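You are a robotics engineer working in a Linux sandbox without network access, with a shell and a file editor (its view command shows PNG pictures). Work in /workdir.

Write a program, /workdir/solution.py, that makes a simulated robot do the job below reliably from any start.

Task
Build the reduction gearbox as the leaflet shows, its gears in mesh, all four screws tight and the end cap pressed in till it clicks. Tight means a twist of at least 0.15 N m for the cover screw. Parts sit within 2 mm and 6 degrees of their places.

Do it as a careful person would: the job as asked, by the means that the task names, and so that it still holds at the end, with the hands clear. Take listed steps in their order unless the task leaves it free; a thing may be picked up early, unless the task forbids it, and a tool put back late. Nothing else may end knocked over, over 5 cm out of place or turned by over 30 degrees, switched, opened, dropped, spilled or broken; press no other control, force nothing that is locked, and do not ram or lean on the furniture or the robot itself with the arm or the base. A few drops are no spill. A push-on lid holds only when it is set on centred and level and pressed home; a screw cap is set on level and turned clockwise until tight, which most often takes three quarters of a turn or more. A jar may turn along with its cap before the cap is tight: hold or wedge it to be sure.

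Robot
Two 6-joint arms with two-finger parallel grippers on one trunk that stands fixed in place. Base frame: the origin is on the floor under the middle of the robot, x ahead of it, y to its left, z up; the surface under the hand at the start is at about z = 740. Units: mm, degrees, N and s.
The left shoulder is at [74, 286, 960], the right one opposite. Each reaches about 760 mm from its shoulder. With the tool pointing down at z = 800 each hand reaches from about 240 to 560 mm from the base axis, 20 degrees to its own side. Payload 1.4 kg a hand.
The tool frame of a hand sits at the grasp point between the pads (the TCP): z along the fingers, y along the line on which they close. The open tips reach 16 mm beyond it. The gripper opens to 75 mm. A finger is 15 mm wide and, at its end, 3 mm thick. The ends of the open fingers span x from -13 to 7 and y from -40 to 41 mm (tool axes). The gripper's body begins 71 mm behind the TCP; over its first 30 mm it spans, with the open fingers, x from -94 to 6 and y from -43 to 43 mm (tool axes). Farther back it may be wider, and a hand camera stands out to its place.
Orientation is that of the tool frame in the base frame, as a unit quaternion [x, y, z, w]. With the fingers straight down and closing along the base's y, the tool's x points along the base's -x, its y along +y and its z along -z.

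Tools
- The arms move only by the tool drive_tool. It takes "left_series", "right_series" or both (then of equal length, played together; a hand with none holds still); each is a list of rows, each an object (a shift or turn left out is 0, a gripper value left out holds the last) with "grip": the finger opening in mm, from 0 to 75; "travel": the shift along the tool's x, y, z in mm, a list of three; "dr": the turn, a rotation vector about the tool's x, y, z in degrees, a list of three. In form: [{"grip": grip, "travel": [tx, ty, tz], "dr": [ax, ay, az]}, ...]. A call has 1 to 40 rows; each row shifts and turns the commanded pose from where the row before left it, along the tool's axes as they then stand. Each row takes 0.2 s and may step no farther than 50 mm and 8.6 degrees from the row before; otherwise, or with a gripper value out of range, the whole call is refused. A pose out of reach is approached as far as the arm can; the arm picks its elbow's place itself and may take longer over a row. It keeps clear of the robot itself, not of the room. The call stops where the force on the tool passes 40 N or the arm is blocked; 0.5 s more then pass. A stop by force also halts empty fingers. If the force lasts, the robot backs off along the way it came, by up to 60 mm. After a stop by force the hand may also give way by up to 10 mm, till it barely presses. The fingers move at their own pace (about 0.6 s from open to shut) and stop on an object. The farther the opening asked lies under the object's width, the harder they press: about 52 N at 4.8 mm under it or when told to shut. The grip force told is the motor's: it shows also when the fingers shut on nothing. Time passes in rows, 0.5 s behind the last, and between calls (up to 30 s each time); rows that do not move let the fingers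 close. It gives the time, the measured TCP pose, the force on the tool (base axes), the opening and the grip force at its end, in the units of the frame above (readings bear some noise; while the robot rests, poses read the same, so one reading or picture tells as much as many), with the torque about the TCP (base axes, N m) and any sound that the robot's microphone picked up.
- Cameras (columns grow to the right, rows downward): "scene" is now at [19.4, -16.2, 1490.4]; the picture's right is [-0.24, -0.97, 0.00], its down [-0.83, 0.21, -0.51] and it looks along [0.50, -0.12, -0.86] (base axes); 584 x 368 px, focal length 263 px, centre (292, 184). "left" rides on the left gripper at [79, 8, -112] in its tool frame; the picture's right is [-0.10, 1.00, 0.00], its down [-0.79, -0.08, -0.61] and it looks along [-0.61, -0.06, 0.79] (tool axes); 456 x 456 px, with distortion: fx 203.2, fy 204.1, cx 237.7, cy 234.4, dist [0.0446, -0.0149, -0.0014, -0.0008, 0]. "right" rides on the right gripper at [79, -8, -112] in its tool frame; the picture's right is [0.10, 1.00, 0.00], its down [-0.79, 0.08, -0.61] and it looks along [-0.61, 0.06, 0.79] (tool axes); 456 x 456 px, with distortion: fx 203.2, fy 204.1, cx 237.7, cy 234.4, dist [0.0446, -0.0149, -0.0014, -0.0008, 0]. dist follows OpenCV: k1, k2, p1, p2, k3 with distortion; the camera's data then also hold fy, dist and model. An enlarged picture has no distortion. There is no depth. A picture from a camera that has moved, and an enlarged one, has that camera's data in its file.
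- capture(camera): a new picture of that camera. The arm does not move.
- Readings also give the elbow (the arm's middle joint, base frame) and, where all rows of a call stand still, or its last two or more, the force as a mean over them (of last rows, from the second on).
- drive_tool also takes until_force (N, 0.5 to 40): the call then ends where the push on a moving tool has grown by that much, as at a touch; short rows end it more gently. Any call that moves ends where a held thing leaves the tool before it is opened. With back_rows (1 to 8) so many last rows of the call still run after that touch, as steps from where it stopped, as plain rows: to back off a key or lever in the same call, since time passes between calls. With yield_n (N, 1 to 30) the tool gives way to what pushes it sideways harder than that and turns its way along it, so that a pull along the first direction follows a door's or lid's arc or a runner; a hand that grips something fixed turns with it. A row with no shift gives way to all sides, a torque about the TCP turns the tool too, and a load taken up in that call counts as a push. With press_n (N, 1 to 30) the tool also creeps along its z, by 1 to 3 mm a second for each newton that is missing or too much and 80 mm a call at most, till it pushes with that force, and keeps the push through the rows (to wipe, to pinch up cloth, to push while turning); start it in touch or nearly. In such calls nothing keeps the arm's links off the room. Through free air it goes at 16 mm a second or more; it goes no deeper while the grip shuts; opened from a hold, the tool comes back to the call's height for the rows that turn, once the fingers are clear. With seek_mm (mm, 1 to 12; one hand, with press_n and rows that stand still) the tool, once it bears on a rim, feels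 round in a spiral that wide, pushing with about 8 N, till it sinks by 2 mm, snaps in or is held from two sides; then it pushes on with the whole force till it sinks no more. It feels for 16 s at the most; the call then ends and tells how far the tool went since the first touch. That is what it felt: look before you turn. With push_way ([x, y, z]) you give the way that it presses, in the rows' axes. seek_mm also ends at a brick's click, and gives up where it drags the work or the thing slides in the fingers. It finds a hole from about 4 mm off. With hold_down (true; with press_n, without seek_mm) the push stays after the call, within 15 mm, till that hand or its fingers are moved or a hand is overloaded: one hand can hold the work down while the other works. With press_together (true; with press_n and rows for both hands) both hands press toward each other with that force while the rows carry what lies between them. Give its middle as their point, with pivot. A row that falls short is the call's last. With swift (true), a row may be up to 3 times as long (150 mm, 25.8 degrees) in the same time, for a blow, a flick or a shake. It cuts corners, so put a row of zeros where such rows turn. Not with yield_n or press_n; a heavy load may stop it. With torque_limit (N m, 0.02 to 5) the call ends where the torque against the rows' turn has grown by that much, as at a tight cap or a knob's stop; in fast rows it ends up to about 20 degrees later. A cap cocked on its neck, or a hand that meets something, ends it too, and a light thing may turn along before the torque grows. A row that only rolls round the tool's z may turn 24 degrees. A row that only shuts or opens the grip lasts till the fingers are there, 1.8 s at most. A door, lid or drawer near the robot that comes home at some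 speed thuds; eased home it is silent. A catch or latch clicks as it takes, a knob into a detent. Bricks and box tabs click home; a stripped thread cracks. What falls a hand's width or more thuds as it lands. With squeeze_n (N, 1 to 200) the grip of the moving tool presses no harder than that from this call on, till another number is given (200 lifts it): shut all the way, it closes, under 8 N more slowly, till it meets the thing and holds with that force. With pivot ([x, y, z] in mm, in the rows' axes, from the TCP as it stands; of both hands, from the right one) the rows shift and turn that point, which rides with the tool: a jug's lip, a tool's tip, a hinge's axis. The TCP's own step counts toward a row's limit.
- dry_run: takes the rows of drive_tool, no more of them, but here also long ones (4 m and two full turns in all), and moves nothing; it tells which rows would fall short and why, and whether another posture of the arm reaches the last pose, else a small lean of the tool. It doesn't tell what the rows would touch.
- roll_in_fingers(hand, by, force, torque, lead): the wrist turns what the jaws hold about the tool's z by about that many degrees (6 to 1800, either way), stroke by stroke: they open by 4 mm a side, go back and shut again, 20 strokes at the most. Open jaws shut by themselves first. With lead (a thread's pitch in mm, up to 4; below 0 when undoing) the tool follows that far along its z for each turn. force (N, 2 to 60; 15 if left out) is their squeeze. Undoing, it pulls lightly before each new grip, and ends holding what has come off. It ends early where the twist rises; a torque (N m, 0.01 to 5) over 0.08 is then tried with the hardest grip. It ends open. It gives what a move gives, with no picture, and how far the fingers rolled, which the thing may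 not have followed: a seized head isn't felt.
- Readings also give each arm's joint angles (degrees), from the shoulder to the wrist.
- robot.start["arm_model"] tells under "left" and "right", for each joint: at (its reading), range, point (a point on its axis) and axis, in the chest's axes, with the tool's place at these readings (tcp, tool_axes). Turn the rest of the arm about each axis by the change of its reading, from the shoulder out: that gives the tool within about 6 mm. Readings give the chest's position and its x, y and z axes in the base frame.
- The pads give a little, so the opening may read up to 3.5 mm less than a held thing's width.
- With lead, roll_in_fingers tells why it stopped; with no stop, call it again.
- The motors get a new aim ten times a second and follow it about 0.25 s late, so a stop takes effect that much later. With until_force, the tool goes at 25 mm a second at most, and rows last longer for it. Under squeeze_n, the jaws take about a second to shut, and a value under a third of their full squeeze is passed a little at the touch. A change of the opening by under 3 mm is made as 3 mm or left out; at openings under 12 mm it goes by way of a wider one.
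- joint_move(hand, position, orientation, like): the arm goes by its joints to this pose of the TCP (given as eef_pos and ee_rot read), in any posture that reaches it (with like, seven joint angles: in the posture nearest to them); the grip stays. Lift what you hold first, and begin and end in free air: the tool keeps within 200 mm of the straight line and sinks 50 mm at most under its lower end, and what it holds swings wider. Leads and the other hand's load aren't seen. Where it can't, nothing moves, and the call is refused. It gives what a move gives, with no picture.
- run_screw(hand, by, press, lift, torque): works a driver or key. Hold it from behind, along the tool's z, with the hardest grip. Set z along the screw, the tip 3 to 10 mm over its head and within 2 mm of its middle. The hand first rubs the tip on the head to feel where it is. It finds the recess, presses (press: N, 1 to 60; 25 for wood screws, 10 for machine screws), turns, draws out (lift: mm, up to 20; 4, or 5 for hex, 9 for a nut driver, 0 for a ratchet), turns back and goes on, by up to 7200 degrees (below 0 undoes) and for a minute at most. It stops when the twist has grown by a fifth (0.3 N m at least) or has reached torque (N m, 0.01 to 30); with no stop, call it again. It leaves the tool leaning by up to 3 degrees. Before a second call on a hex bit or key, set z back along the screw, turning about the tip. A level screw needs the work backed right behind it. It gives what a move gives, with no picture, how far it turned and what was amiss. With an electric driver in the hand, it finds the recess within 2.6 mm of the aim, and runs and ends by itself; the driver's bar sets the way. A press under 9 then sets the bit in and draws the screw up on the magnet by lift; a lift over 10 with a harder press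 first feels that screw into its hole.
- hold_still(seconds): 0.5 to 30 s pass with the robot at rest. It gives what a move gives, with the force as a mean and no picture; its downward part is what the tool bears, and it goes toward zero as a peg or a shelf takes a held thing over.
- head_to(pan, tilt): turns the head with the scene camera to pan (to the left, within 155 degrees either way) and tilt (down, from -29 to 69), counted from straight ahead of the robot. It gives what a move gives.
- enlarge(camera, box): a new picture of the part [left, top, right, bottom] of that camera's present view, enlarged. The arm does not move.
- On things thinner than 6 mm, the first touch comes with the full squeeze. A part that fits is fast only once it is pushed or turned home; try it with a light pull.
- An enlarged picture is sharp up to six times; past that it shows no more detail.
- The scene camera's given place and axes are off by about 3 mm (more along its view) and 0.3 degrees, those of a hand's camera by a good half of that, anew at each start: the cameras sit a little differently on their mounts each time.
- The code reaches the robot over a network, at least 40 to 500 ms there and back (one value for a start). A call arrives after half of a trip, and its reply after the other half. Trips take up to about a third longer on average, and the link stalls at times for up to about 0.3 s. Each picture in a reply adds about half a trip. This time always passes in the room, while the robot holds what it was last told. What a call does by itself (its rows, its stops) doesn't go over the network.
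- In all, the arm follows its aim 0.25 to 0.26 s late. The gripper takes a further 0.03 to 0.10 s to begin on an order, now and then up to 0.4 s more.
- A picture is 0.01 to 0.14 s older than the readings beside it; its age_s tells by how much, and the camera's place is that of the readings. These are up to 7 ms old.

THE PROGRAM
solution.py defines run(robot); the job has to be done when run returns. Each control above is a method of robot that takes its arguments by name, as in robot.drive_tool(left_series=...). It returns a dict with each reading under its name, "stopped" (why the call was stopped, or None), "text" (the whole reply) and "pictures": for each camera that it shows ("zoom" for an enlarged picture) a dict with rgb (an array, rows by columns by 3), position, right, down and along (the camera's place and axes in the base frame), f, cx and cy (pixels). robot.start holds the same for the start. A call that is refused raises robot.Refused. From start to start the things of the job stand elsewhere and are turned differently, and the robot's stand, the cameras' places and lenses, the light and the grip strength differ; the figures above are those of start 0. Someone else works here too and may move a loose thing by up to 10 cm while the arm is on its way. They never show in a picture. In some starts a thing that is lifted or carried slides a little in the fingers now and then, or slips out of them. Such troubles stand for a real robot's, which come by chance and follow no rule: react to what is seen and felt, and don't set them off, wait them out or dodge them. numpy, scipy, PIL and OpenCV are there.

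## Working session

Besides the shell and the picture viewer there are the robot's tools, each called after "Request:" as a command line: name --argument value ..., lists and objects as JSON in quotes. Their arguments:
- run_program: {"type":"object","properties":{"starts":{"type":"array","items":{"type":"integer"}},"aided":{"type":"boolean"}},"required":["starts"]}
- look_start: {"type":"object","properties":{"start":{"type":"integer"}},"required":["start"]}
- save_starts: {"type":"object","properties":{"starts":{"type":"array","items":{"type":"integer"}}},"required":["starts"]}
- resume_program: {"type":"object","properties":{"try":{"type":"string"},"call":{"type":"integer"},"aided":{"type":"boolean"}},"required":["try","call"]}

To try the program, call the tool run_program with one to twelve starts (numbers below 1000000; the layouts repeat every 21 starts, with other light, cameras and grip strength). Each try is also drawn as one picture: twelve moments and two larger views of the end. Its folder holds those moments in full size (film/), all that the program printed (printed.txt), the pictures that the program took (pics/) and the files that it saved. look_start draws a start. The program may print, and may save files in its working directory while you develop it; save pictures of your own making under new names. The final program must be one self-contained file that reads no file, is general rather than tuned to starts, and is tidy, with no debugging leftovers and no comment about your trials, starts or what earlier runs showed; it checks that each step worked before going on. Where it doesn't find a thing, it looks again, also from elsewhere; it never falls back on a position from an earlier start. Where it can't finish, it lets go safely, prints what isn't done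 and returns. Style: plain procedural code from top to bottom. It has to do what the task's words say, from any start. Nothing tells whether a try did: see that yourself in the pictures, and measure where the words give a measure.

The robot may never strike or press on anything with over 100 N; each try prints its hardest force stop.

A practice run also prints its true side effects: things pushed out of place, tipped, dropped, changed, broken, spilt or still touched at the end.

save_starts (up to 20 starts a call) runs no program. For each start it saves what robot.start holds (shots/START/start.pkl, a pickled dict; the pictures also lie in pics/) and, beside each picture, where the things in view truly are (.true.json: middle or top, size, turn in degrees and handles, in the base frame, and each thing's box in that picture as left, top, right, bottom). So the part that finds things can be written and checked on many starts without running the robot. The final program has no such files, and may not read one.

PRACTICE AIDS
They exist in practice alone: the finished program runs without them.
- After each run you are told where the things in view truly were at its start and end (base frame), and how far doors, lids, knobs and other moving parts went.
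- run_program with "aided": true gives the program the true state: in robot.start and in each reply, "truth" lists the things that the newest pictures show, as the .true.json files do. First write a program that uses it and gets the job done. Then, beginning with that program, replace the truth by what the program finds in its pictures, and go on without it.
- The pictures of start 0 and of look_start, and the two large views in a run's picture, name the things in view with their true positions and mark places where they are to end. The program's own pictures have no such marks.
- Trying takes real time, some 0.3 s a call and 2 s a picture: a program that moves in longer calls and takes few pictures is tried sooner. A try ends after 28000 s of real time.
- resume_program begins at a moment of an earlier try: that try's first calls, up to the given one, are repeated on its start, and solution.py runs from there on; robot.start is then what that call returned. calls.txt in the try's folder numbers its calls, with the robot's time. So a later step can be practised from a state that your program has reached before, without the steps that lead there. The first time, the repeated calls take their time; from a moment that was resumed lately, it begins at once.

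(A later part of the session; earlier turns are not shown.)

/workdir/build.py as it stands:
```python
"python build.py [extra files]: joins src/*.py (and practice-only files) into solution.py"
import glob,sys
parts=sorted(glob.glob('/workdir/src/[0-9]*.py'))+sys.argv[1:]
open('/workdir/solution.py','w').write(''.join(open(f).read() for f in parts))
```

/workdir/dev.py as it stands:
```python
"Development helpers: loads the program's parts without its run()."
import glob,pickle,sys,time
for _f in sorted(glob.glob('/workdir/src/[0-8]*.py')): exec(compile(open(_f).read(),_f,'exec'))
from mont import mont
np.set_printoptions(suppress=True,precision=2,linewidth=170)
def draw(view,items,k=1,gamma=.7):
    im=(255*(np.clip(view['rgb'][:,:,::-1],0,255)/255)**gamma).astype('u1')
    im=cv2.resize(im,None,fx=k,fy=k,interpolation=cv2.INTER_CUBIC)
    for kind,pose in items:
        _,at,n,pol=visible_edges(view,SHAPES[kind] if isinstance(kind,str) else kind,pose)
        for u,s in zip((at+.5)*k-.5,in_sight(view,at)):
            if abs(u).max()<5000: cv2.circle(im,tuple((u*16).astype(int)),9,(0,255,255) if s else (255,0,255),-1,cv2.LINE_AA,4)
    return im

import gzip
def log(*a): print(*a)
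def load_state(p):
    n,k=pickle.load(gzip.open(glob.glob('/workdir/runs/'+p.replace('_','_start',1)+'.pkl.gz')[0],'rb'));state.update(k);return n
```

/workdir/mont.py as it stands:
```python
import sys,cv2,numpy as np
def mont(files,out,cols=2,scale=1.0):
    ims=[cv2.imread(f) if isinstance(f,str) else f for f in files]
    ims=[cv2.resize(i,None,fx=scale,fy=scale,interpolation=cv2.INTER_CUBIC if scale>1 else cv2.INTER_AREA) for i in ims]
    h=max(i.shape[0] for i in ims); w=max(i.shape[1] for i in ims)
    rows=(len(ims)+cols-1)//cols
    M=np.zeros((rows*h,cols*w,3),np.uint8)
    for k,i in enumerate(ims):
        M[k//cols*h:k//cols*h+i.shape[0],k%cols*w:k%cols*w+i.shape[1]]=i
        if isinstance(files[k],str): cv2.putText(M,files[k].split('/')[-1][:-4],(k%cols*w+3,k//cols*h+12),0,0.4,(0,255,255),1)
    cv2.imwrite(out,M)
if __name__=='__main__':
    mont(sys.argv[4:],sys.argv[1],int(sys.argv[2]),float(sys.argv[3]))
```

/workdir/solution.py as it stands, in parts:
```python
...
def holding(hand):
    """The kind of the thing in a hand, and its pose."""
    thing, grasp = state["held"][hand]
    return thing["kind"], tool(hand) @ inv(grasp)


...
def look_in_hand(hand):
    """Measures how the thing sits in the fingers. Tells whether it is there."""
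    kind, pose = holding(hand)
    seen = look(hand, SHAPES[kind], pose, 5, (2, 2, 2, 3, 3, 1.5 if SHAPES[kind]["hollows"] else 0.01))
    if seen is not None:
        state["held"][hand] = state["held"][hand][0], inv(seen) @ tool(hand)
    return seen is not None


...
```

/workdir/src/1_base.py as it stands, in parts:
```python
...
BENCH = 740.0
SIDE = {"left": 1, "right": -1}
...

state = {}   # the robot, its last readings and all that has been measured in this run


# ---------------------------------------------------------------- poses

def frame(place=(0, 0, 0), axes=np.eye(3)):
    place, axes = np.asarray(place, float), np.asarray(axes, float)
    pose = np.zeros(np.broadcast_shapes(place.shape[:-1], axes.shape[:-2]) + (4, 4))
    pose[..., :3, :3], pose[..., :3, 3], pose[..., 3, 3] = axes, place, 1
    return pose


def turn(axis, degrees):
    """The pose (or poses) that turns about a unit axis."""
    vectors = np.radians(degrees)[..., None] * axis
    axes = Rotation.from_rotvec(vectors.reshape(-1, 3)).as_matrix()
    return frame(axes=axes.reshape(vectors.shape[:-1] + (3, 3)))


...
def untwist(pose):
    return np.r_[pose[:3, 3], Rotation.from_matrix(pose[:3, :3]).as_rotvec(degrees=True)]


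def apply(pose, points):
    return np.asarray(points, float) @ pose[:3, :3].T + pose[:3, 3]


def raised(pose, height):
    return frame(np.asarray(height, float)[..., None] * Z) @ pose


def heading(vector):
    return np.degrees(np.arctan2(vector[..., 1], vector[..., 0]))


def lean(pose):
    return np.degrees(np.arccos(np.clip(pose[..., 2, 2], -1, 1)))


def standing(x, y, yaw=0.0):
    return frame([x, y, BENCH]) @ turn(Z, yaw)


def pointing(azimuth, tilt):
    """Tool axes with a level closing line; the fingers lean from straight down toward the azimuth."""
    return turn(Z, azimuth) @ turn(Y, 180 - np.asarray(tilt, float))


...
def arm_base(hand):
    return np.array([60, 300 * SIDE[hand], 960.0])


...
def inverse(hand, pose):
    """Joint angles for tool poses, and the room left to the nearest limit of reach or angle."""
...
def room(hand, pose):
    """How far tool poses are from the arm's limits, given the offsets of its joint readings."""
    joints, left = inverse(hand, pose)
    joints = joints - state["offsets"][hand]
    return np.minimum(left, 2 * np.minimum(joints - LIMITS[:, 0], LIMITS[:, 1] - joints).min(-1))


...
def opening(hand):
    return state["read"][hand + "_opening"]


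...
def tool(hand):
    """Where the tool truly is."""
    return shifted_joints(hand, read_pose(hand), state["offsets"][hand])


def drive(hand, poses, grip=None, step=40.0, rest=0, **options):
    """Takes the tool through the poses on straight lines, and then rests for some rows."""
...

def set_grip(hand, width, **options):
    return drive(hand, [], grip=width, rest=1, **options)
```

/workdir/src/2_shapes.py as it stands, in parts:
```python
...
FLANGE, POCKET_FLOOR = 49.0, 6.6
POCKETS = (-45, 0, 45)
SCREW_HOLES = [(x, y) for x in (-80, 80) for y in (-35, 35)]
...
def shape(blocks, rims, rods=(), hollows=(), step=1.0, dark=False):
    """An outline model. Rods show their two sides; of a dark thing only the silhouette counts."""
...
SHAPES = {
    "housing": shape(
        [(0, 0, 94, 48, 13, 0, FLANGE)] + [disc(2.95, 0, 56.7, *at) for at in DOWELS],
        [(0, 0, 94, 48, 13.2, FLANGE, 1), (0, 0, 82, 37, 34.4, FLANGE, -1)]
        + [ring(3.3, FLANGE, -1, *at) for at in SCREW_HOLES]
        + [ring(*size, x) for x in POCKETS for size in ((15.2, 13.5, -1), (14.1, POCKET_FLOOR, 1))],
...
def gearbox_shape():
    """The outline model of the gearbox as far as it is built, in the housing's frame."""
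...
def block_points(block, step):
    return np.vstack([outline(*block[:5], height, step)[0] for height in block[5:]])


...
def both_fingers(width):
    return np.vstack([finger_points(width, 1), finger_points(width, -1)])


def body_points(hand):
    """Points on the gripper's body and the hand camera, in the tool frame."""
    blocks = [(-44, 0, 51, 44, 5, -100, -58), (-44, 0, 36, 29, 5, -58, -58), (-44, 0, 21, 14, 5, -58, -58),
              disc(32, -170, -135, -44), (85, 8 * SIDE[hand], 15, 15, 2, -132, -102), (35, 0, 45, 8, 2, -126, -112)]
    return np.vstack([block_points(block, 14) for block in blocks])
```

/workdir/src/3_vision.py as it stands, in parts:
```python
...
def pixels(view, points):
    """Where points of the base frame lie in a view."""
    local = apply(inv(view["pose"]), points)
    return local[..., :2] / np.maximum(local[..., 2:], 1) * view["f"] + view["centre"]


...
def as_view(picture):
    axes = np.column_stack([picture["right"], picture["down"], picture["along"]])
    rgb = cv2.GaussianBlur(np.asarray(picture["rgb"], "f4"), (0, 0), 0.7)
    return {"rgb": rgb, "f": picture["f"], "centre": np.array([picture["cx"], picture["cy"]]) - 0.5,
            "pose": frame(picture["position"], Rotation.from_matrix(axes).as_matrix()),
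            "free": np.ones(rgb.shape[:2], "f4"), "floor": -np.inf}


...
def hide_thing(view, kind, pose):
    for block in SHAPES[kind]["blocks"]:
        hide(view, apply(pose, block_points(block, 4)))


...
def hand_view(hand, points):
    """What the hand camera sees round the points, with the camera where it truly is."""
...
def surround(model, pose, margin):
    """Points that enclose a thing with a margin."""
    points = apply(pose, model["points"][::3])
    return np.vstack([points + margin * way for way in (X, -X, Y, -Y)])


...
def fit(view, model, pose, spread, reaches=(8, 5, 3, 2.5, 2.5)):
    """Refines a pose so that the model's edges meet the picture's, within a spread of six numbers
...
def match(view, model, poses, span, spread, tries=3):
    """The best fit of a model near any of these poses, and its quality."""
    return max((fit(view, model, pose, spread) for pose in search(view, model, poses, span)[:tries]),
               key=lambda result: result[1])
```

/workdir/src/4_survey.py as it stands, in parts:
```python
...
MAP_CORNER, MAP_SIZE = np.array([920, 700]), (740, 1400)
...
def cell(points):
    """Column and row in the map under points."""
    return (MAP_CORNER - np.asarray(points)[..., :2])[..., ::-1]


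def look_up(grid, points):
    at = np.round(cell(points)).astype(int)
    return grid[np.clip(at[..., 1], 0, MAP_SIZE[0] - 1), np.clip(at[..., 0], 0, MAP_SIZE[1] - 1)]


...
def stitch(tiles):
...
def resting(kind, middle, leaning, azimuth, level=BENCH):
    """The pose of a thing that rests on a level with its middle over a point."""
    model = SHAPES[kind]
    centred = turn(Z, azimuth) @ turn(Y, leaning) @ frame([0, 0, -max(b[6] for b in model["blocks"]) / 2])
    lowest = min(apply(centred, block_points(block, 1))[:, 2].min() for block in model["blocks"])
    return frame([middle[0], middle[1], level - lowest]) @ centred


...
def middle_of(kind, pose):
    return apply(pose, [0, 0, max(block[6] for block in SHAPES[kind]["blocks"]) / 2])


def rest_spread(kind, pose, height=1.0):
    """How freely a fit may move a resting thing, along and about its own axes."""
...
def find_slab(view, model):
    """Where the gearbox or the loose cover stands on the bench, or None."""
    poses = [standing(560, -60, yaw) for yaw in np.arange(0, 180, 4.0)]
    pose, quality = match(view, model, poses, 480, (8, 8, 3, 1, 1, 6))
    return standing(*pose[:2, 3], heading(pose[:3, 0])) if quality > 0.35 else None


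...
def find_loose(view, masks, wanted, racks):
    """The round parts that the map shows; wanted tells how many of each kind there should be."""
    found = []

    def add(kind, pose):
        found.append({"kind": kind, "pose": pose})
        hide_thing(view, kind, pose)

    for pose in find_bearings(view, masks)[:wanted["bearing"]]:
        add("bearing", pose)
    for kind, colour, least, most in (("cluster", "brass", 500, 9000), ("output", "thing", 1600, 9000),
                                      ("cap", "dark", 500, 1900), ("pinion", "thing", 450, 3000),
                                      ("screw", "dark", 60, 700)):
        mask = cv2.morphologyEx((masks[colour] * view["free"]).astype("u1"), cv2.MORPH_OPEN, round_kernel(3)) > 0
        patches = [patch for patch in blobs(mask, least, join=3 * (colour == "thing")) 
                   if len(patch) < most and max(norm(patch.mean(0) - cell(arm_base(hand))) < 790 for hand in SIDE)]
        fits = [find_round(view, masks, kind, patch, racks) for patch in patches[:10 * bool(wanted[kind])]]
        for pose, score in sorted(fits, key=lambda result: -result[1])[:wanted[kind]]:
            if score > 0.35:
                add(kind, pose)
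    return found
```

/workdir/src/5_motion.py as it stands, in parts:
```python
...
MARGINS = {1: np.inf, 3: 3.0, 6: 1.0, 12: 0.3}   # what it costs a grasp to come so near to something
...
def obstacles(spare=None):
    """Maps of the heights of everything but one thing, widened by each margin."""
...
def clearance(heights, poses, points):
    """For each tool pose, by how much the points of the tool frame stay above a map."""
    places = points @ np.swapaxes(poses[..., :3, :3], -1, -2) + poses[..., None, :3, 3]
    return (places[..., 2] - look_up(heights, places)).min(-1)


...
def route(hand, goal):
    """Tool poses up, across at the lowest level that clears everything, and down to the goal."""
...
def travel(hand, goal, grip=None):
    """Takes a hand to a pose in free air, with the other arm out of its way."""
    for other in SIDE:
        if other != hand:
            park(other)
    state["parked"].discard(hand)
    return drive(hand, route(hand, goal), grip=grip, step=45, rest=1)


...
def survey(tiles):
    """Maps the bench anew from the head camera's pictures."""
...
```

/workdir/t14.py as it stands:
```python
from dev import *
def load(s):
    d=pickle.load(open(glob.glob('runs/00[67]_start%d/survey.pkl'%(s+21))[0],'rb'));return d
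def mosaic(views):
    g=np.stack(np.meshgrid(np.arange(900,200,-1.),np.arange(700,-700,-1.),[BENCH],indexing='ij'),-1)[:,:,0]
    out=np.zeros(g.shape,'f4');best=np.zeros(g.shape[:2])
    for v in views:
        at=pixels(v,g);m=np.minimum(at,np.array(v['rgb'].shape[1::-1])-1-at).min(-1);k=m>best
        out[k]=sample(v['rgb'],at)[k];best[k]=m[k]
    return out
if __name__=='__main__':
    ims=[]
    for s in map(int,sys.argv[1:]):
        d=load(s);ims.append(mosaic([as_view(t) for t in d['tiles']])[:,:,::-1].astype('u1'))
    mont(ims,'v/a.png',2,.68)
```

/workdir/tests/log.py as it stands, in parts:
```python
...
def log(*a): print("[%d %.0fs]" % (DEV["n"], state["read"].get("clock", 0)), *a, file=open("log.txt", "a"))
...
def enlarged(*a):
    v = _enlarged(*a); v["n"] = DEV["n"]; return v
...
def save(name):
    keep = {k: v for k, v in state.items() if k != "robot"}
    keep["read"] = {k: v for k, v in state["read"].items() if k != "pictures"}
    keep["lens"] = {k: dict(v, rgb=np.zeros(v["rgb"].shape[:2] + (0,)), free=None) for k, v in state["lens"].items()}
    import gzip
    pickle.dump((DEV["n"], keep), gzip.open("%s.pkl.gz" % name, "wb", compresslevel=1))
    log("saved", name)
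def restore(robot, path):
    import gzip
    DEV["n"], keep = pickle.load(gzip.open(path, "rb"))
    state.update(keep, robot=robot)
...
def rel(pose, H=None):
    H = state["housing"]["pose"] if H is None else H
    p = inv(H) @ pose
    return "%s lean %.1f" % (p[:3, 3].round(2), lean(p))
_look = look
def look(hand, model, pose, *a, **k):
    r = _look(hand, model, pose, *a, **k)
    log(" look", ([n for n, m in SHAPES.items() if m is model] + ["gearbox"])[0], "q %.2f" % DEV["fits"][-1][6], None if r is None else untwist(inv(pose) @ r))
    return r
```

```bash
cd /workdir; cat > src/6_grasps.py <<'E'


# ---------------------------------------------------------------- choosing grasps

def hold(width, low, tilt, cost=0.0, at=np.eye(4), depth=2.0):
    """A way to hold a thing: in the frame at, the fingers lean by tilt and reach down to the height low."""
    axes, pad = pointing(0, tilt), np.array([3 * np.clip(tilt / 20, -1, 1), 0, 16 - depth])
    below = min(apply(axes, [[6, 0, 16], [-6, 0, 16]] - pad)[:, 2])
    return {"pose": at @ frame(Z * (low - below)) @ axes @ frame(-pad), "width": width, "cost": cost}


def lying_holds(width, height, leaning, low, depth):
    """Ways to hold a thing that leans, round a point of its axis."""
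    return [hold(width, low, tilt, 0, frame(Z * height) @ turn(Y, -leaning) @ turn(Z, way), depth)
            for tilt in (-33, -27, -15, 0, 15, 28, 36, 43) for way in (0, 180)]


TILTS = (0, 10, 20, 28, 35, 42, -12)
HOLDS = {
    "housing": [hold(11, 22, tilt, 0, frame([0, 42.5, 0]) @ turn(Z, way), 12) for tilt in TILTS for way in (0, 180)]
    + [hold(12, 24, tilt, 1.5, frame([88, 0, 0]) @ turn(Z, way), 12) for tilt in TILTS for way in (90, 270)],
    "cover": [hold(42, 9, tilt, depth=4) for tilt in TILTS]
    + [hold(16.8, 7.5, tilt, 1, frame([x, 0, 0]) @ turn(Z, 90), 4) for tilt in TILTS for x in (22.5, -22.5)],
    "bearing": [hold(28, 2.5, tilt) for tilt in TILTS],
    "cap": [hold(34, 4.5, tilt) for tilt in TILTS],
    "cluster": [hold(17.1, 38.5, tilt, depth=3) for tilt in TILTS],
    "output": [hold(11.6, 56, tilt, depth=9) for tilt in TILTS] + lying_holds(11.6, 58, 90, -9, 6),
    "pinion": [hold(11.6, 56, tilt, depth=9) for tilt in TILTS] + lying_holds(11.6, 58, 90, -9, 6),
    "screw": [hold(13, 16.5, tilt) for tilt in TILTS] + lying_holds(13, 20, 78, -4.7, 3),
}
REGRASP = 2.0   # what it costs to set a thing down and take it up again


def effort(hand, poses, width, gap, maps):
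    """What it costs to have the hand at tool poses with each finger a gap away from the thing."""
    tilt = 180 - lean(poses)
    cost = np.where((tilt < 72) & (abs(poses[..., 2, 1]) < 0.38), (tilt / 45) ** 2, np.inf)
    near = poses[np.isfinite(cost)]
    reach = np.minimum(room(hand, near), room(hand, raised(near, 50)) + 4)
    cost[np.isfinite(cost)] += np.where(reach > 6, np.clip(1 - reach / 40, 0, 1) + (inverse(hand, near)[0][:, 5] / 130) ** 2, np.inf)
    near = poses[np.isfinite(cost)]
    fingers = np.vstack([both_fingers(width + 2 * gap), both_fingers(width + 4)])
    extra = np.where(clearance(maps[12], near, body_points(hand)) < 4, np.inf, 0)
    for margin, price in MARGINS.items():
        extra[clearance(maps[margin], near, fingers) < 0] += price
    cost[np.isfinite(cost)] += extra
    return cost


def grasp_costs(kind, poses, gap, maps):
    """For each pose of a thing, and each hand's ways to hold it: the least cost, and the grasp for that."""
    spins = turn(Z, np.arange(0, 360, 180 if SHAPES[kind]["hollows"] else 15))
    costs, grasps = [], []
    for hand in SIDE:
        for way in HOLDS[kind]:
            choice = spins @ way["pose"]
            cost = effort(hand, np.array(poses)[:, None] @ choice, way["width"], gap, maps)
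            costs.append(cost.min(1) + way["cost"] / 2)
            grasps.append(choice[cost.argmin(1)])
    return np.transpose(costs), np.swapaxes(grasps, 0, 1)


def stage_poses(thing, maps):
    """Poses on free spots of the mat in which a thing can be set down."""
    kind, leaning = thing["kind"], lean(thing["pose"])
    free = state["mat"] & (maps[1] <= BENCH)
    space = np.minimum(cv2.distanceTransform(free.astype("u1"), cv2.DIST_L2, 5), 75)
    places = MAP_CORNER - np.indices(MAP_SIZE).transpose(1, 2, 0)
    far = np.min([norm(places - arm_base(hand)[:2], axis=2) for hand in SIDE], 0)
    merit = np.where((space > 32) & (far > 270) & (far < 560), space - abs(far - 380) / 5, -np.inf)
    if kind == "cover":
        turns = [(0, azimuth) for azimuth in np.arange(0.0, 180, 15)]
    else:
        turns = [(leaning, azimuth) for azimuth in np.arange(0.0, 360, 30) if leaning > 45] + [(0, 0)] * (kind != "screw")
    poses = []
    while np.isfinite(merit.max()) and len(poses) < 12 * len(turns):
        spot = places[np.unravel_index(merit.argmax(), MAP_SIZE)]
        merit[norm(places - spot, axis=2) < 70] = -np.inf
        for pose in (resting(kind, spot, *angles) for angles in turns):
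            points = apply(pose, SHAPES[kind]["points"])
            if look_up(state["mat"], points).all() and look_up(maps[12], points).max() <= BENCH:
                poses.append(pose)
    return poses


def plan_carry(thing, target, maps):
    """The first carry on the cheapest way to bring a thing to a target, with up to two stops on the bench."""
    kind = thing["kind"]
    (wide,), (wide_grasps,) = grasp_costs(kind, [thing["pose"]], 6, maps)
    (tight,), (tight_grasps,) = grasp_costs(kind, [thing["pose"]], 3, maps)
    taking = np.minimum(wide, tight + 1.5)
    goals, onward = [target], [0.0]
    putting, releases = grasp_costs(kind, goals, 2.5, maps)
    stages = stage_poses(thing, maps) if min(taking + putting[0]) > min(taking) + min(putting[0]) + REGRASP else []
    if stages:
        costs, grasps = grasp_costs(kind, stages, 6, maps)
        last = REGRASP + (costs + putting).min(1)
        onward += list(np.minimum(last, REGRASP + ((costs[:, None] + costs).min(2) + last).min(1)))
        goals, putting, releases = goals + stages, np.vstack([putting, costs]), np.vstack([releases, grasps])
    total = taking + putting + np.array(onward)[:, None]
    goal, k = np.unravel_index(total.argmin(), total.shape)
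    grasp, gap = (wide_grasps[k], 6) if wide[k] <= taking[k] else (tight_grasps[k], 3)
    return {"cost": total.min(), "thing": thing, "hand": list(SIDE)[k // len(HOLDS[kind])], "grasp": grasp, "gap": gap,
            "width": HOLDS[kind][k % len(HOLDS[kind])]["width"], "final": goal == 0,
            "target": goals[goal] @ releases[goal, k] @ inv(grasp)}


# ---------------------------------------------------------------- looking with the hand camera

def holding(hand):
    """The kind of the thing in a hand, and its pose."""
    thing, grasp = state["held"][hand]
    return thing["kind"], tool(hand) @ inv(grasp)


def look(hand, model, poses, span, spread, before=()):
    """Where the hand camera finds a thing that is expected at one of some poses behind others, or None."""
    view = hand_view(hand, surround(model, poses[0], span + 4))
    for other in before:
        hide_thing(view, *other)
    pose, quality = match(view, model, poses, span, spread)
    return pose if quality > 0.45 else None


def look_in_hand(hand):
    """Measures how the thing sits in the fingers."""
    require(opening(hand) > 6, "the part has slipped out of the fingers")
    kind, pose = holding(hand)
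    seen = look(hand, SHAPES[kind], [pose], 5, (2, 2, 2, 3, 3, 1.5 if SHAPES[kind]["hollows"] else 0.01))
    require(seen is not None, "the part doesn't sit in the fingers as it should")
    state["held"][hand] = state["held"][hand][0], inv(seen) @ tool(hand)


def look_at_gearbox(hand, span):
    """The housing's pose as a hand camera sees it now."""
    before = [holding(hand)] if state["held"][hand] else []
    seen = look(hand, gearbox_shape(), [state["housing"]["pose"]], span, (6, 6, 5, 0.7, 0.7, 2), before)
    require(seen is not None, "the gearbox isn't seen where it was")
    state["housing"]["pose"] = standing(*apply(seen, Z * FLANGE)[:2], heading(seen[:3, 0]))
    return seen


# ---------------------------------------------------------------- picking and putting

def top_of(kind, pose):
    return max(apply(pose, block_points(block, 3))[:, 2].max() for block in SHAPES[kind]["blocks"])


def pick(plan):
    """Finds a thing with the hand camera and grasps it."""
    hand, thing, grasp = plan["hand"], plan["thing"], plan["grasp"]
    kind, pose = thing["kind"], thing["pose"]
    above = top_of(kind, pose) - apply(pose @ grasp, both_fingers(0))[:, 2].min()
    travel(hand, raised(pose @ grasp, above + 35), grip=plan["width"] + 2 * plan["gap"])
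    for span in (24, 6, 4, 4):
        middle = frame(middle_of(kind, pose))
        turns = (0, -15, 15, -30, 30) if span == 24 and lean(pose) > 12 else (0,)
        guesses = [middle @ turn(Z, angle) @ inv(middle) @ pose for angle in turns]
        pose = look(hand, SHAPES[kind], guesses, span, rest_spread(kind, pose, height=4))
        require(pose is not None, f"the {kind} isn't where it was")
        goal = raised(pose @ grasp, above + 6)
        if span < 24 and norm((goal - tool(hand))[:2, 3]) < 1.2:
            break
        move(hand, [goal])
    move(hand, [pose @ grasp], step=10)
    set_grip(hand, 0)
    state["held"][hand] = thing, inv(pose) @ tool(hand)
    require(abs(opening(hand) - plan["width"] + 1) < 3, f"the fingers have missed the {kind}")


def let_go(hand, gap, rise):
    """Opens the fingers by a gap on each side and lifts the hand away."""
    state["held"][hand][0]["pose"], state["held"][hand] = holding(hand)[1], None
    set_grip(hand, opening(hand) + 1.2 + 2 * gap)
    move(hand, [raised(tool(hand), rise)], step=15)


def set_down(hand, target):
    """Sets the held thing down on the bench."""
    travel(hand, raised(target @ state["held"][hand][1], 12))
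    look_in_hand(hand)
    thing, grasp = state["held"][hand]
    move(hand, [raised(target @ grasp, 5)], step=8)
    move(hand, [raised(target @ grasp, -1)], step=3)
    let_go(hand, 5, top_of(thing["kind"], target) - BENCH + 10)
    thing["pose"] = target


def align(hand, seat, height, tolerance=0.7, looks=5):
    """Brings the held thing to a height over its seat in the gearbox. Gives the seat's pose as seen."""
    for count in range(looks):
        seen = look_at_gearbox(hand, 6) @ seat
        miss = (raised(seen, height) - holding(hand)[1])[:3, 3]
        if count == looks - 1 or norm(miss[:2]) < tolerance and abs(miss[2]) < 3:
            return seen
        move(hand, [raised(seen, height) @ state["held"][hand][1]], step=12)


def sink(hand, seen, heights):
    """Lowers the held thing toward its seat through some heights. Tells whether nothing stopped it."""
    for height in heights:
        move(hand, [raised(seen, height) @ state["held"][hand][1]], step=3)
        if norm((holding(hand)[1] - raised(seen, height))[:3, 3] * [0.6, 0.6, 1]) > 2.5:
            return False
    return True
E
python - <<'E'
import re
p='/workdir/src/1_base.py';s=open(p).read()
s=s.replace('''state = {}   # the robot, its last readings and all that has been measured in this run
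''','''state = {}   # the robot, its last readings and all that has been measured in this run


class Trouble(Exception):
    """A check has failed."""


def require(condition, trouble):
    if not condition:
        raise Trouble(trouble)
''')
s=s.replace('''def set_grip(hand''','''def move(hand, poses, **options):
    """A drive that is meant to meet nothing hard and to lose nothing."""
    stopped = drive(hand, poses, rest=1, **options)["stopped"]
    require(not stopped, stopped)


def set_grip(hand''')
open(p,'w').write(s)
p='/workdir/src/5_motion.py';s=open(p).read()
s=s.replace("    return drive(hand, route(hand, goal), grip=grip, step=45, rest=1)","    move(hand, route(hand, goal), grip=grip, step=45)")
open(p,'w').write(s)
p='/workdir/tests/log.py';s=open(p).read()
s=s.replace("def look(hand, model, pose, *a, **k):\n    r = _look(hand, model, pose, *a, **k)","def look(hand, model, poses, *a, **k):\n    r = _look(hand, model, poses, *a, **k); pose = poses[0]")
s+='''_sink = sink
def sink(hand, seen, heights):
    for h in heights:
        ok = _sink(hand, seen, [h]); log(" sink", h, ok, rel(holding(hand)[1], seen), state["read"][hand + "_contact_force"])
        if not ok: return False
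    return True
_align = align
def align(hand, seat, height, *a, **k):
    r = _align(hand, seat, height, *a, **k); log(" aligned", height, rel(holding(hand)[1], r)); return r
_plan_carry = plan_carry
def plan_carry(thing, *a, **k):
    t = time.process_time(); p = _plan_carry(thing, *a, **k)
    log("plan", thing["kind"], thing["pose"][:3, 3].round(), "lean %.0f" % lean(thing["pose"]), p["hand"], "cost %.2f" % p["cost"], "final" if p["final"] else "stage %s lean %.0f" % (p["target"][:3, 3].round(), lean(p["target"])),
        "w", p["width"], "gap", p["gap"], "tilts %.0f %.0f" % (180 - lean(thing["pose"] @ p["grasp"]), 180 - lean(p["target"] @ p["grasp"])), "%.1fs" % (time.process_time() - t))
    return p
_pick = pick
def pick(plan):
    log("PICK", plan["thing"]["kind"], plan["hand"])
    try: _pick(plan)
    finally:
        h = state["held"][plan["hand"]]
        if h: log(" picked", opening(plan["hand"]), state["read"][plan["hand"] + "_grip_force"], untwist(inv(plan["grasp"]) @ h[1]))
'''
open(p,'w').write(s)
E
cat > t19.py <<'E'
from dev import *
load_state('015_35/shafts')
H=state['housing']['pose']
def show(t,target):
    t0=time.time();p=plan_carry(t,target,obstacles(t))
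    print(t['kind'],t['pose'][:3,3].round(),'lean %.0f az %.0f'%(lean(t['pose']),heading(t['pose'][:3,2])),p['hand'],'%.2f'%p['cost'],p['final'],p['target'][:3,3].round(),'w',p['width'],p['gap'],"tilts %.0f %.0f" % (180 - lean(t["pose"] @ p["grasp"]), 180 - lean(p["target"] @ p["grasp"])),'%.1fs'%(time.time()-t0))
    return p
def chain(t,target):
    for i in range(3):
        p=show(t,target)
        if p['final'] or not np.isfinite(p['cost']): break
        t['pose']=p['target']
    state['things']=[x for x in state['things'] if x is not t]
get=lambda k:[t for t in state['things'] if t['kind']==k]
chain(get('cover')[0],H@frame([0,0,FLANGE]));state['built'].append(('cover',frame([0,0,FLANGE])))
for t,x in zip(get('bearing'),POCKETS): chain(t,H@frame([x,0,FLANGE+6+7]))
for t,(x,y) in zip(get('screw'),SCREW_HOLES): chain(t,H@frame([x,y,FLANGE]))
chain(get('cap')[0],H@frame([0,0,FLANGE+16]))
E
python t19.py
```

```text
cover [659. -44. 740.] lean 0 az 0 right 6.19 False [ 521. -477.  740.] w 16.8 6 tilts 42 42 4.0s
cover [ 521. -477.  740.] lean 0 az 134 right 0.74 True [378. 102. 789.] w 42 6 tilts 20 20 0.7s
bearing [376. 331. 740.] lean 0 az 0 left inf True [380.  57. 802.] w 28 6 tilts 0 0 0.5s
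bearing [601. 146. 740.] lean 0 az 0 left inf True [378. 102. 802.] w 28 6 tilts 0 0 0.4s
bearing [461. 271. 740.] lean 0 az 0 left inf True [377. 147. 802.] w 28 6 tilts 0 0 0.4s
screw [ 343. -142.  743.] lean 77 az 142 left 1.82 True [417.  23. 789.] w 13 6 tilts 42 35 0.8s
screw [362. -82. 743.] lean 77 az 166 left 1.83 True [347.  20. 789.] w 13 6 tilts 43 35 0.8s
screw [472. -90. 743.] lean 78 az -27 right 4.45 False [ 434. -355.  743.] w 13 6 tilts 15 15 2.5s
screw [ 434. -355.  743.] lean 78 az -90 right 1.71 True [410. 183. 789.] w 13 6 tilts 36 42 0.8s
screw [ 528. -206.  743.] lean 77 az 42 right 5.92 False [ 434. -355.  743.] w 13 3 tilts 22 16 2.5s
screw [ 434. -355.  743.] lean 77 az -90 right 1.67 True [340. 180. 789.] w 13 6 tilts 35 42 0.8s
cap [561. -65. 740.] lean 0 az -7 right 0.77 True [378. 102. 805.] w 34 6 tilts 28 28 0.4s
```

```bash
cd /workdir; cat > tests/c0.py <<'E'
def fetch(kind, seat, rise=0):
    H = state["housing"]
    for _ in range(4):
        near = sorted((t for t in state["things"] if t["kind"] == kind), key=lambda t: norm(t["pose"][:3, 3] - H["pose"][:3, 3]))[:2]
        plan = min((plan_carry(t, H["pose"] @ raised(seat, rise), obstacles(t)) for t in near), key=lambda p: p["cost"])
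        require(np.isfinite(plan["cost"]), "no plan")
        pick(plan)
        if plan["final"]: return plan["hand"], raised(inv(H["pose"]) @ plan["target"], -rise)
        set_down(plan["hand"], plan["target"])
def bring(hand, seat, up):
    travel(hand, raised(state["housing"]["pose"] @ seat @ state["held"][hand][1], up))
    look_in_hand(hand)
    look_at_gearbox(hand, 20)
def finish(hand, seat, up, gap=2.5):
    thing = state["held"][hand][0]
    state["things"] = [t for t in state["things"] if t is not thing]; state["built"].append((thing["kind"], seat))
    let_go(hand, gap, up)
def check(hand, kind, seat):
    Hs = look_at_gearbox(hand, 6)
    p = look(hand, SHAPES[kind], [Hs @ seat], 5, (2, 2, 4, 5, 5, .01))
    if p is not None: log("RESULT", kind, rel(p, Hs), "want", seat[:3, 3])
def snap(hand, size=1.0):
    c = tool(hand) @ state["mount"][hand]; w = dict(state["lens"][hand], pose=c)
    enlarged(hand, w, pixels(w, apply(tool(hand), [0, 0, 16])), size); log(" snap")
E
cat > tests/c.py <<'E'
@guarded
def run(robot):
    restore(robot, "/workdir/runs/015_start35/over_pinion.pkl.gz")
    hand = "left"; seat = frame([-45, 0, POCKET_FLOOR])
    seat = seat @ turn(Z, heading((inv(state["housing"]["pose"]) @ holding(hand)[1])[:3, 0]))
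    for a in (0, 9, -9, 18, 4):
        S = align(hand, seat @ turn(Z, a), 16)
        if sink(hand, S, (8, 3, -1)): break
    finish(hand, seat, 50, 4); check(hand, "pinion", seat)
    save("shafts")
    hand, seat = fetch("cover", frame([0, 0, FLANGE]))
    H = state["housing"]
    aside = frame([0, 0, 0])
    travel(hand, raised(H["pose"] @ seat @ frame([-70, 0, 0]) @ state["held"][hand][1], 52))
    look_in_hand(hand); snap(hand)
    save("cover_aside")
    S = look_at_gearbox(hand, 20) @ seat
    move(hand, [raised(S, 45) @ state["held"][hand][1]], step=15); snap(hand)
    move(hand, [raised(S, 12) @ state["held"][hand][1]], step=8); snap(hand)
    save("over_cover")
    sink(hand, S, (4, -1)); snap(hand)
E
python build.py tests/log.py tests/c0.py tests/c.py
```

```text
(no output)
```

Request:
resume_program --try "015_start35" --call 163

```text
start 35: the program ran to its end; ended at 317 s after 30 calls; force stops 0; side effects: none; picture: runs/017_start35/film.png
truly, at the start (base frame, mm): gearbox housing middle [380.0, 93.0, 769.0], turned -89.0 degrees; sealed bearing middle [548.0, 143.0, 744.0], turned -41.0 degrees; sealed bearing middle [486.0, 18.0, 744.0], turned 74.0 degrees; sealed bearing middle [468.0, 260.0, 744.0], turned -33.0 degrees; sealed bearing middle [485.0, 69.0, 744.0], turned -78.0 degrees; sealed bearing middle [384.0, 322.0, 744.0], turned 75.0 degrees; sealed bearing middle [604.0, 133.0, 744.0], turned 98.0 degrees; output shaft middle [427.0, 492.0, 780.0], turned -99.0 degrees; cluster gear shaft middle [694.0, 418.0, 768.0], turned -47.0 degrees; input pinion shaft middle [655.0, 193.0, 780.0], turned 80.0 degrees; gearbox cover middle [655.0, -59.0, 749.0], turned 86.0 degrees; end cap middle [559.0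, -78.0, 746.0], turned 104.0 degrees; cover screw middle [480.0, -106.0, 745.0], turned 100.0 degrees; cover screw middle [349.0, -87.0, 745.0], turned -67.0 degrees; cover screw middle [330.0, -143.0, 745.0], turned -93.0 degrees; cover screw middle [532.0, -210.0, 745.0], turned 166.0 degrees
truly, at the end (base frame, mm): gearbox housing middle [380.0, 93.0, 769.0], turned -89.0 degrees; sealed bearing middle [381.0, 48.0, 751.0], turned -67.0 degrees; sealed bearing middle [380.0, 93.0, 751.0], turned 98.0 degrees; sealed bearing middle [468.0, 260.0, 744.0], turned -33.0 degrees; sealed bearing middle [384.0, 322.0, 744.0], turned 75.0 degrees; sealed bearing middle [604.0, 133.0, 744.0], turned 98.0 degrees; output shaft middle [379.0, 138.0, 788.0], turned -151.0 degrees; cluster gear shaft middle [380.0, 92.0, 776.0], turned -74.0 degrees; input pinion shaft middle [381.0, 48.0, 788.0], turned 62.0 degrees; gearbox cover middle [649.0, -61.0, 749.0], turned 86.0 degrees; end cap middle [559.0, -78.0, 746.0], turned 104.0 degrees; cover screw middle [480.0, -106.0, 745.0], turned 100.0 degrees; cover screw middle [349.0, -87.0, 745.0], turned -67.0 degrees; cover screw middle [330.0, -143.0, 745.0], turned -93.0 degrees; cover screw middle [532.0, -210.0, 745.0], turned 166.0 degrees; leaflet middle [839.0, -17.0, 873.0], turned -95.0 degrees
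 File "solution.py", line 171, in move
    require(not stopped, stopped)
    ~~~~~~~^^^^^^^^^^^^^^^^^^^^^^
  File "solution.py", line 27, in require
    raise Trouble(trouble)
<run_path>.Trouble: stopped in row 3 (right hand): the held thing left the tool; the commanded pose is now the measured one
```

```bash
cd /workdir; cat runs/017_start35/log.txt
```

```text
[164 264s]  look gearbox q 0.97 [-0.08 -0.12  0.34 -0.13  0.32 -0.05]
[164 264s]  aligned 16 [ 0.05 -0.24 15.75] lean 0.5
[165 267s]  sink 8 False [ 3.74 -1.1   9.93] lean 0.4 [-0.8, -0.2, 1.6]
[166 267s]  look gearbox q 0.95 [0.87 0.74 0.5  0.06 0.21 0.04]
[168 270s]  look gearbox q 0.96 [-2.41  0.37  0.79 -0.14  0.34 -0.21]
[170 272s]  look gearbox q 0.93 [-1.3  -0.88  0.57 -0.49  0.08  0.19]
[172 274s]  look gearbox q 0.96 [ 0.94  0.25  0.7  -0.18  0.35 -0.21]
[174 276s]  look gearbox q 0.94 [ 0.81 -0.66  0.52 -0.14  0.32  0.16]
[174 276s]  aligned 16 [ 0.41 -1.21 16.35] lean 0.3
[175 279s]  sink 8 True [1.26 0.21 7.87] lean 0.3 [-0.9, -0.6, -0.3]
[176 280s]  sink 3 True [ 0.9  -0.36  3.94] lean 0.3 [-0.2, 0.4, -0.7]
[177 282s]  sink -1 True [1.   0.02 0.16] lean 0.3 [-1.5, 0.7, 0.6]
[180 285s]  look gearbox q 0.93 [-0.66 -0.14  0.58 -0.13  0.32 -0.2 ]
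[181 285s]  look pinion q 0.79 [ 1.13 -0.16 -0.35 -0.01 -0.12  0.  ]
[181 285s] RESULT pinion [-45.7   -0.9    6.25] lean 0.1 want [-45.    0.    6.6]
[181 285s] saved shafts
[181 285s] plan cover [659. -44. 740.] lean 0 right cost 6.18 stage [ 521. -477.  740.] lean 0 w 16.8 gap 6 tilts 42 42 4.9s
[181 285s] PICK cover right
[184 305s]  look cover q 0.88 [ 0.71 -0.16 -0.94 -0.2   0.03 -0.2 ]
[186 307s]  look cover q 0.88 [ 0.77  0.75 -0.28  0.03  0.13 -0.01]
[188 309s]  look cover q 0.89 [ 1.49  0.89  0.06  0.08 -0.    0.18]
[190 311s]  look cover q 0.88 [-0.45  0.15 -0.48  0.07 -0.04  0.03]
[192 315s]  picked 18.2 50.1 [-2.89  0.1  -0.81  0.18 -0.62 -0.1 ]
[193 317s] STOP drive_tool stopped in row 3 (right hand): the held thing left the tool; the commanded pose is now the measured one
[193 317s] Traceback (most recent call last):
  File "solution.py", line 1158, in run
    try: f(robot)
         ~^^^^^^^
  File "solution.py", line 1232, in run
    hand, seat = fetch("cover", frame([0, 0, FLANGE]))
                 ~~~~~^^^^^^^^^^^^^^^^^^^^^^^^^^^^^^^^
  File "solution.py", line 1206, in fetch
    set_down(plan["hand"], plan["target"])
    ~~~~~~~~^^^^^^^^^^^^^^^^^^^^^^^^^^^^^^
  File "solution.py", line 1095, in set_down
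    travel(hand, raised(target @ state["held"][hand][1], 12))
    ~~~~~~^^^^^^^^^^^^^^^^^^^^^^^^^^^^^^^^^^^^^^^^^^^^^^^^^^^
  File "solution.py", line 772, in travel
    move(hand, route(hand, goal), grip=grip, step=45)
    ~~~~^^^^^^^^^^^^^^^^^^^^^^^^^^^^^^^^^^^^^^^^^^^^^
  File "solution.py", line 171, in move
    require(not stopped, stopped)
    ~~~~~~~^^^^^^^^^^^^^^^^^^^^^^
  File "solution.py", line 27, in require
    raise Trouble(trouble)
<run_path>.Trouble: stopped in row 3 (right hand): the held thing left the tool; the commanded pose is now the measured one
```

```bash
cd /workdir; python show.py 017_35 184 190 k1.2 c2; python - <<'E'
import cv2,glob
a=cv2.imread('/workdir/v/a.png');f=sorted(glob.glob('/workdir/runs/017_start35/film/*'));print(f)
b=cv2.imread(f[-1]);print(a.shape,b.shape)
b=cv2.resize(b,(a.shape[1],int(b.shape[0]*a.shape[1]/b.shape[1])));cv2.imwrite('/workdir/v/a.png',cv2.vconcat([a,b]))
E
```

```text
['/workdir/runs/017_start35/film/00_264s.png', '/workdir/runs/017_start35/film/01_264s.png', '/workdir/runs/017_start35/film/02_279s.png', '/workdir/runs/017_start35/film/03_279s.png', '/workdir/runs/017_start35/film/04_279s.png', '/workdir/runs/017_start35/film/05_297s.png', '/workdir/runs/017_start35/film/06_297s.png', '/workdir/runs/017_start35/film/07_313s.png', '/workdir/runs/017_start35/film/08_313s.png', '/workdir/runs/017_start35/film/09_313s.png', '/workdir/runs/017_start35/film/10_317s.png', '/workdir/runs/017_start35/film/11_317s.png']
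(456, 912, 3) (400, 640, 3)
```

View /workdir/v/a.png

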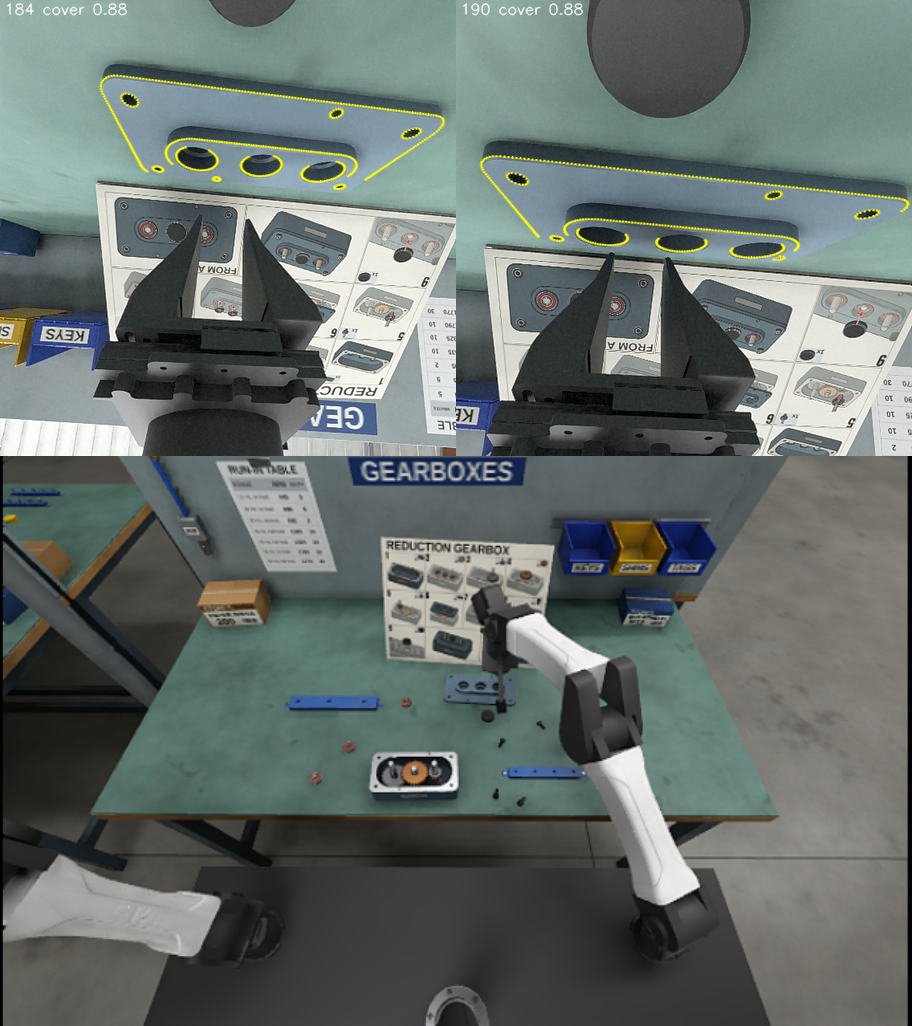

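```bash
cd /workdir; cat t15.py | head -50; cat t17.py | head -40; ls runs/006_start21
```

```text
from dev import *
from t14 import load
import t14
NAME={'gearbox housing':'housing','gearbox cover':'cover','sealed bearing':'bearing','end cap':'cap','cluster gear shaft':'cluster','input pinion shaft':'pinion'}
def kind_of(n): return NAME.get(n) or ('output' if 'output' in n else 'screw' if 'screw' in n else None)
if __name__=='__main__':
  ims=[]
  for s in (map(int,sys.argv[1:]) if len(sys.argv)>1 else range(20)):
    d=load(s);t=time.time();state['log']=[]
    tiles=[as_view(p) for p in d['tiles']];hv=as_view(d['housing'])
    view=stitch(tiles);masks=colours(view)
    H,q=find_slab(view,'housing')
    H6,q6=fit(hv,SHAPES['housing'],H,(20,20,20,3,3,3))
    tr=[t for t in d['truth'] if 'housing' in t['name']][0];Ht=standing(*tr['centre'][:2],heading(H6[:3,0]));fix=Ht@inv(H6);H=Ht
    view=stitch([dict(v,pose=fix@v['pose']) for v in tiles]);masks=colours(view)
    hide_thing(view,'housing',H);C,qc=find_slab(view,'cover');hide_thing(view,'cover',C)
    mat,heights=hide_clutter(view,masks);racks=add_fixtures(view,masks,heights);fx=dict(heights=heights)
    things=[dict(kind='housing',pose=H),dict(kind='cover',pose=C)]+find_loose(view,masks,dict(bearing=6,cover=1,cluster=1,output=1,cap=1,pinion=1,screw=4),racks)
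    o='%d %.1fs cq %.2f'%(s,time.time()-t,qc);used=set();E=[]
    for tr in d['truth']:
        k=kind_of(tr['name'])
        if not k: continue
        c=[(norm((middle_of(k,th['pose'])-tr['centre'])[:2]),i) for i,th in enumerate(things) if th['kind']==k]
        e,i=min(c) if c else (99,-1)
        if e>9: o+=' MISS %s %s'%(k,tr['centre'])
        else:
            used.add(i);E.append(e)
            if abs(lean(things[i]['pose'])-tr['tilt'])>6: o+=' LEAN %s %.0f/%d'%(k,lean(things[i]['pose']),tr['tilt'])
    for i,th in enumerate(things):
        if i not in used: o+=' EXTRA %s %s'%(th['kind'],middle_of(th['kind'],th['pose']).round())
    print(o,'err %.1f'%max(E),' '.join('%s %s/%.2f'%(k[:3],q,max([x for x in a if x<q-.005]+[0])) for k,q,a in {x[0]:x for x in state['log']}.values()))
    if len(sys.argv)>1:
        im=draw(dict(view,free=view['free']*0+1),[(th['kind'],th['pose']) for th in things]);m=np.zeros_like(im)
        for k,c in dict(mat=(0,70,0),thing=(128,128,128),dark=(180,0,180),red=(0,0,255),brass=(0,160,255),blue=(255,0,0)).items(): m[masks[k]]=c
        im[cv2.morphologyEx(fx['heights'],cv2.MORPH_GRADIENT,np.ones((2,2)))>1]=(255,0,255)
        ims+=[im[:,200:1300],m[:,200:1300]]
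  if ims: mont(ims,'v/a.png',2,.85)
from dev import *
load_state('014_35/cal');H=state['housing'];t=time.time();maps=obstacles();print(time.time()-t)
for x in (0,45,-45):
  for h in SIDE:
    t=time.time();print(x,h,best_spins(h,'bearing',H['pose']@frame([x,0,11.6]),2.5,maps)[0],time.time()-t)
for w in HOLDS['bearing']:
    P=H['pose']@frame([45,0,11.6])@spins('bearing')@w['pose']
    print(clearance(maps[1],P,both_fingers(33)).round(0)[:13])
calls.txt
film
film.png
pics
printed.txt
solution.py
survey.pkl
```

```bash
cd /workdir; head -12 t14.py; cat > layouts.py <<'E'
"Offline states of the 20 surveyed layouts: python layouts.py [n...] rebuilds and checks them."
from dev import *
from t14 import load
NAME={'gearbox housing':'housing','gearbox cover':'cover','sealed bearing':'bearing','end cap':'cap','cluster gear shaft':'cluster','input pinion shaft':'pinion'}
def kind_of(n): return NAME.get(n) or ('output' if 'output' in n else 'screw' if 'screw' in n else None)
def layout(s):
    state.clear();state.update(pickle.load(gzip.open('/workdir/v/layout%d.pkl.gz'%s,'rb')))
def picture(marks=(),k=.6):
    h=obstacles()[1];im=cv2.applyColorMap(np.clip((h-BENCH)*2.5+40*(h>BENCH),0,255).astype('u1'),cv2.COLORMAP_JET);im[(h<=BENCH)]=(60,60,60);im[state['mat']&(h<=BENCH)]=(200,200,200)
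    for kind,pose,c in marks:
        cv2.polylines(im,[cv2.convexHull(cell(apply(pose,SHAPES[kind]['points'])).astype('i4'))],True,c,2)
    for hnd in SIDE: cv2.circle(im,tuple(cell(arm_base(hnd)).astype(int).tolist()),478,(0,0,0),1)
    return cv2.resize(im[100:660,100:1300],None,fx=k,fy=k,interpolation=cv2.INTER_AREA)
if __name__=='__main__':
  for s in (map(int,sys.argv[1:]) if len(sys.argv)>1 else range(20)):
    d=load(s);t=time.time();state.clear()
    state.update(things=[],built=[],parked=set(),calibrated=set(),housing={"kind":"housing","pose":standing(500,0,90)},held=dict.fromkeys(SIDE),offsets=dict.fromkeys(SIDE,np.zeros(6)))
    state['head error']=np.eye(4)
    tiles=[as_view(p) for p in d['tiles']];hv=as_view(d['housing'])
    H=find_slab(stitch(tiles),SHAPES['housing']);H6,q6=fit(hv,SHAPES['housing'],H,(20,20,20,3,3,3))
    tr=[t for t in d['truth'] if 'housing' in t['name']][0];state['head error']=standing(*tr['centre'][:2],heading(H6[:3,0]))@inv(H6)
    survey(tiles);things=state['things']
    o='%d %.1fs'%(s,time.time()-t);used=set();E=[]
    for tr in d['truth']:
        k=kind_of(tr['name'])
        if not k: continue
        c=[(norm((middle_of(k,th['pose'])-tr['centre'])[:2]),i) for i,th in enumerate(things) if th['kind']==k]
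        e,i=min(c) if c else (99,-1)
        if e>9: o+=' MISS %s %s'%(k,tr['centre'])
        else:
            used.add(i);E.append(e)
            if abs(lean(things[i]['pose'])-tr['tilt'])>6: o+=' LEAN %s %.0f/%d'%(k,lean(things[i]['pose']),tr['tilt'])
    for i,th in enumerate(things):
        if i not in used: o+=' EXTRA %s %s'%(th['kind'],middle_of(th['kind'],th['pose']).round())
    print(o,'err %.1f'%max(E))
    pickle.dump(dict(state),gzip.open('v/layout%d.pkl.gz'%s,'wb',compresslevel=1))
E
sed -i 's/("pinion", "thing", 450, 3000)/("pinion", "thing", 300, 3000)/' src/4_survey.py; time python layouts.py
```

```text
from dev import *
def load(s):
    d=pickle.load(open(glob.glob('runs/00[67]_start%d/survey.pkl'%(s+21))[0],'rb'));return d
def mosaic(views):
    g=np.stack(np.meshgrid(np.arange(900,200,-1.),np.arange(700,-700,-1.),[BENCH],indexing='ij'),-1)[:,:,0]
    out=np.zeros(g.shape,'f4');best=np.zeros(g.shape[:2])
    for v in views:
        at=pixels(v,g);m=np.minimum(at,np.array(v['rgb'].shape[1::-1])-1-at).min(-1);k=m>best
        out[k]=sample(v['rgb'],at)[k];best[k]=m[k]
    return out
if __name__=='__main__':
    ims=[]
0 28.7s err 1.7
1 21.3s MISS screw [318.0, -56.0, 745.0] EXTRA screw [ 291. -215.  745.] err 4.0
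2 28.8s err 1.7
3 30.5s err 1.9
4 22.9s err 2.0
5 15.8s err 1.4
6 14.6s err 4.0
7 16.6s MISS screw [506.0, -535.0, 745.0] err 2.7
8 15.8s err 5.0
9 16.1s err 3.0
10 16.5s err 4.1
11 16.0s err 3.8
12 16.2s err 2.2
13 16.4s MISS pinion [572.0, 432.0, 780.0] MISS screw [404.0, -365.0, 745.0] EXTRA bearing [613. 121. 744.] EXTRA bearing [666.  24. 744.] EXTRA pinion [ 434. -372.  748.] EXTRA screw [ 465. -202.  746.] err 2.2
14 16.0s err 2.4
15 15.9s MISS screw [471.0, -389.0, 745.0] EXTRA screw [ 464. -381.  746.] err 2.6
16 15.7s EXTRA screw [ 583. -127.  745.] err 3.3
17 16.3s EXTRA screw [ 578. -421.  746.] err 1.6
18 15.5s err 3.5
19 16.2s err 1.7
real	6m13.511s
user	5m24.112s
sys	0m5.037s
```

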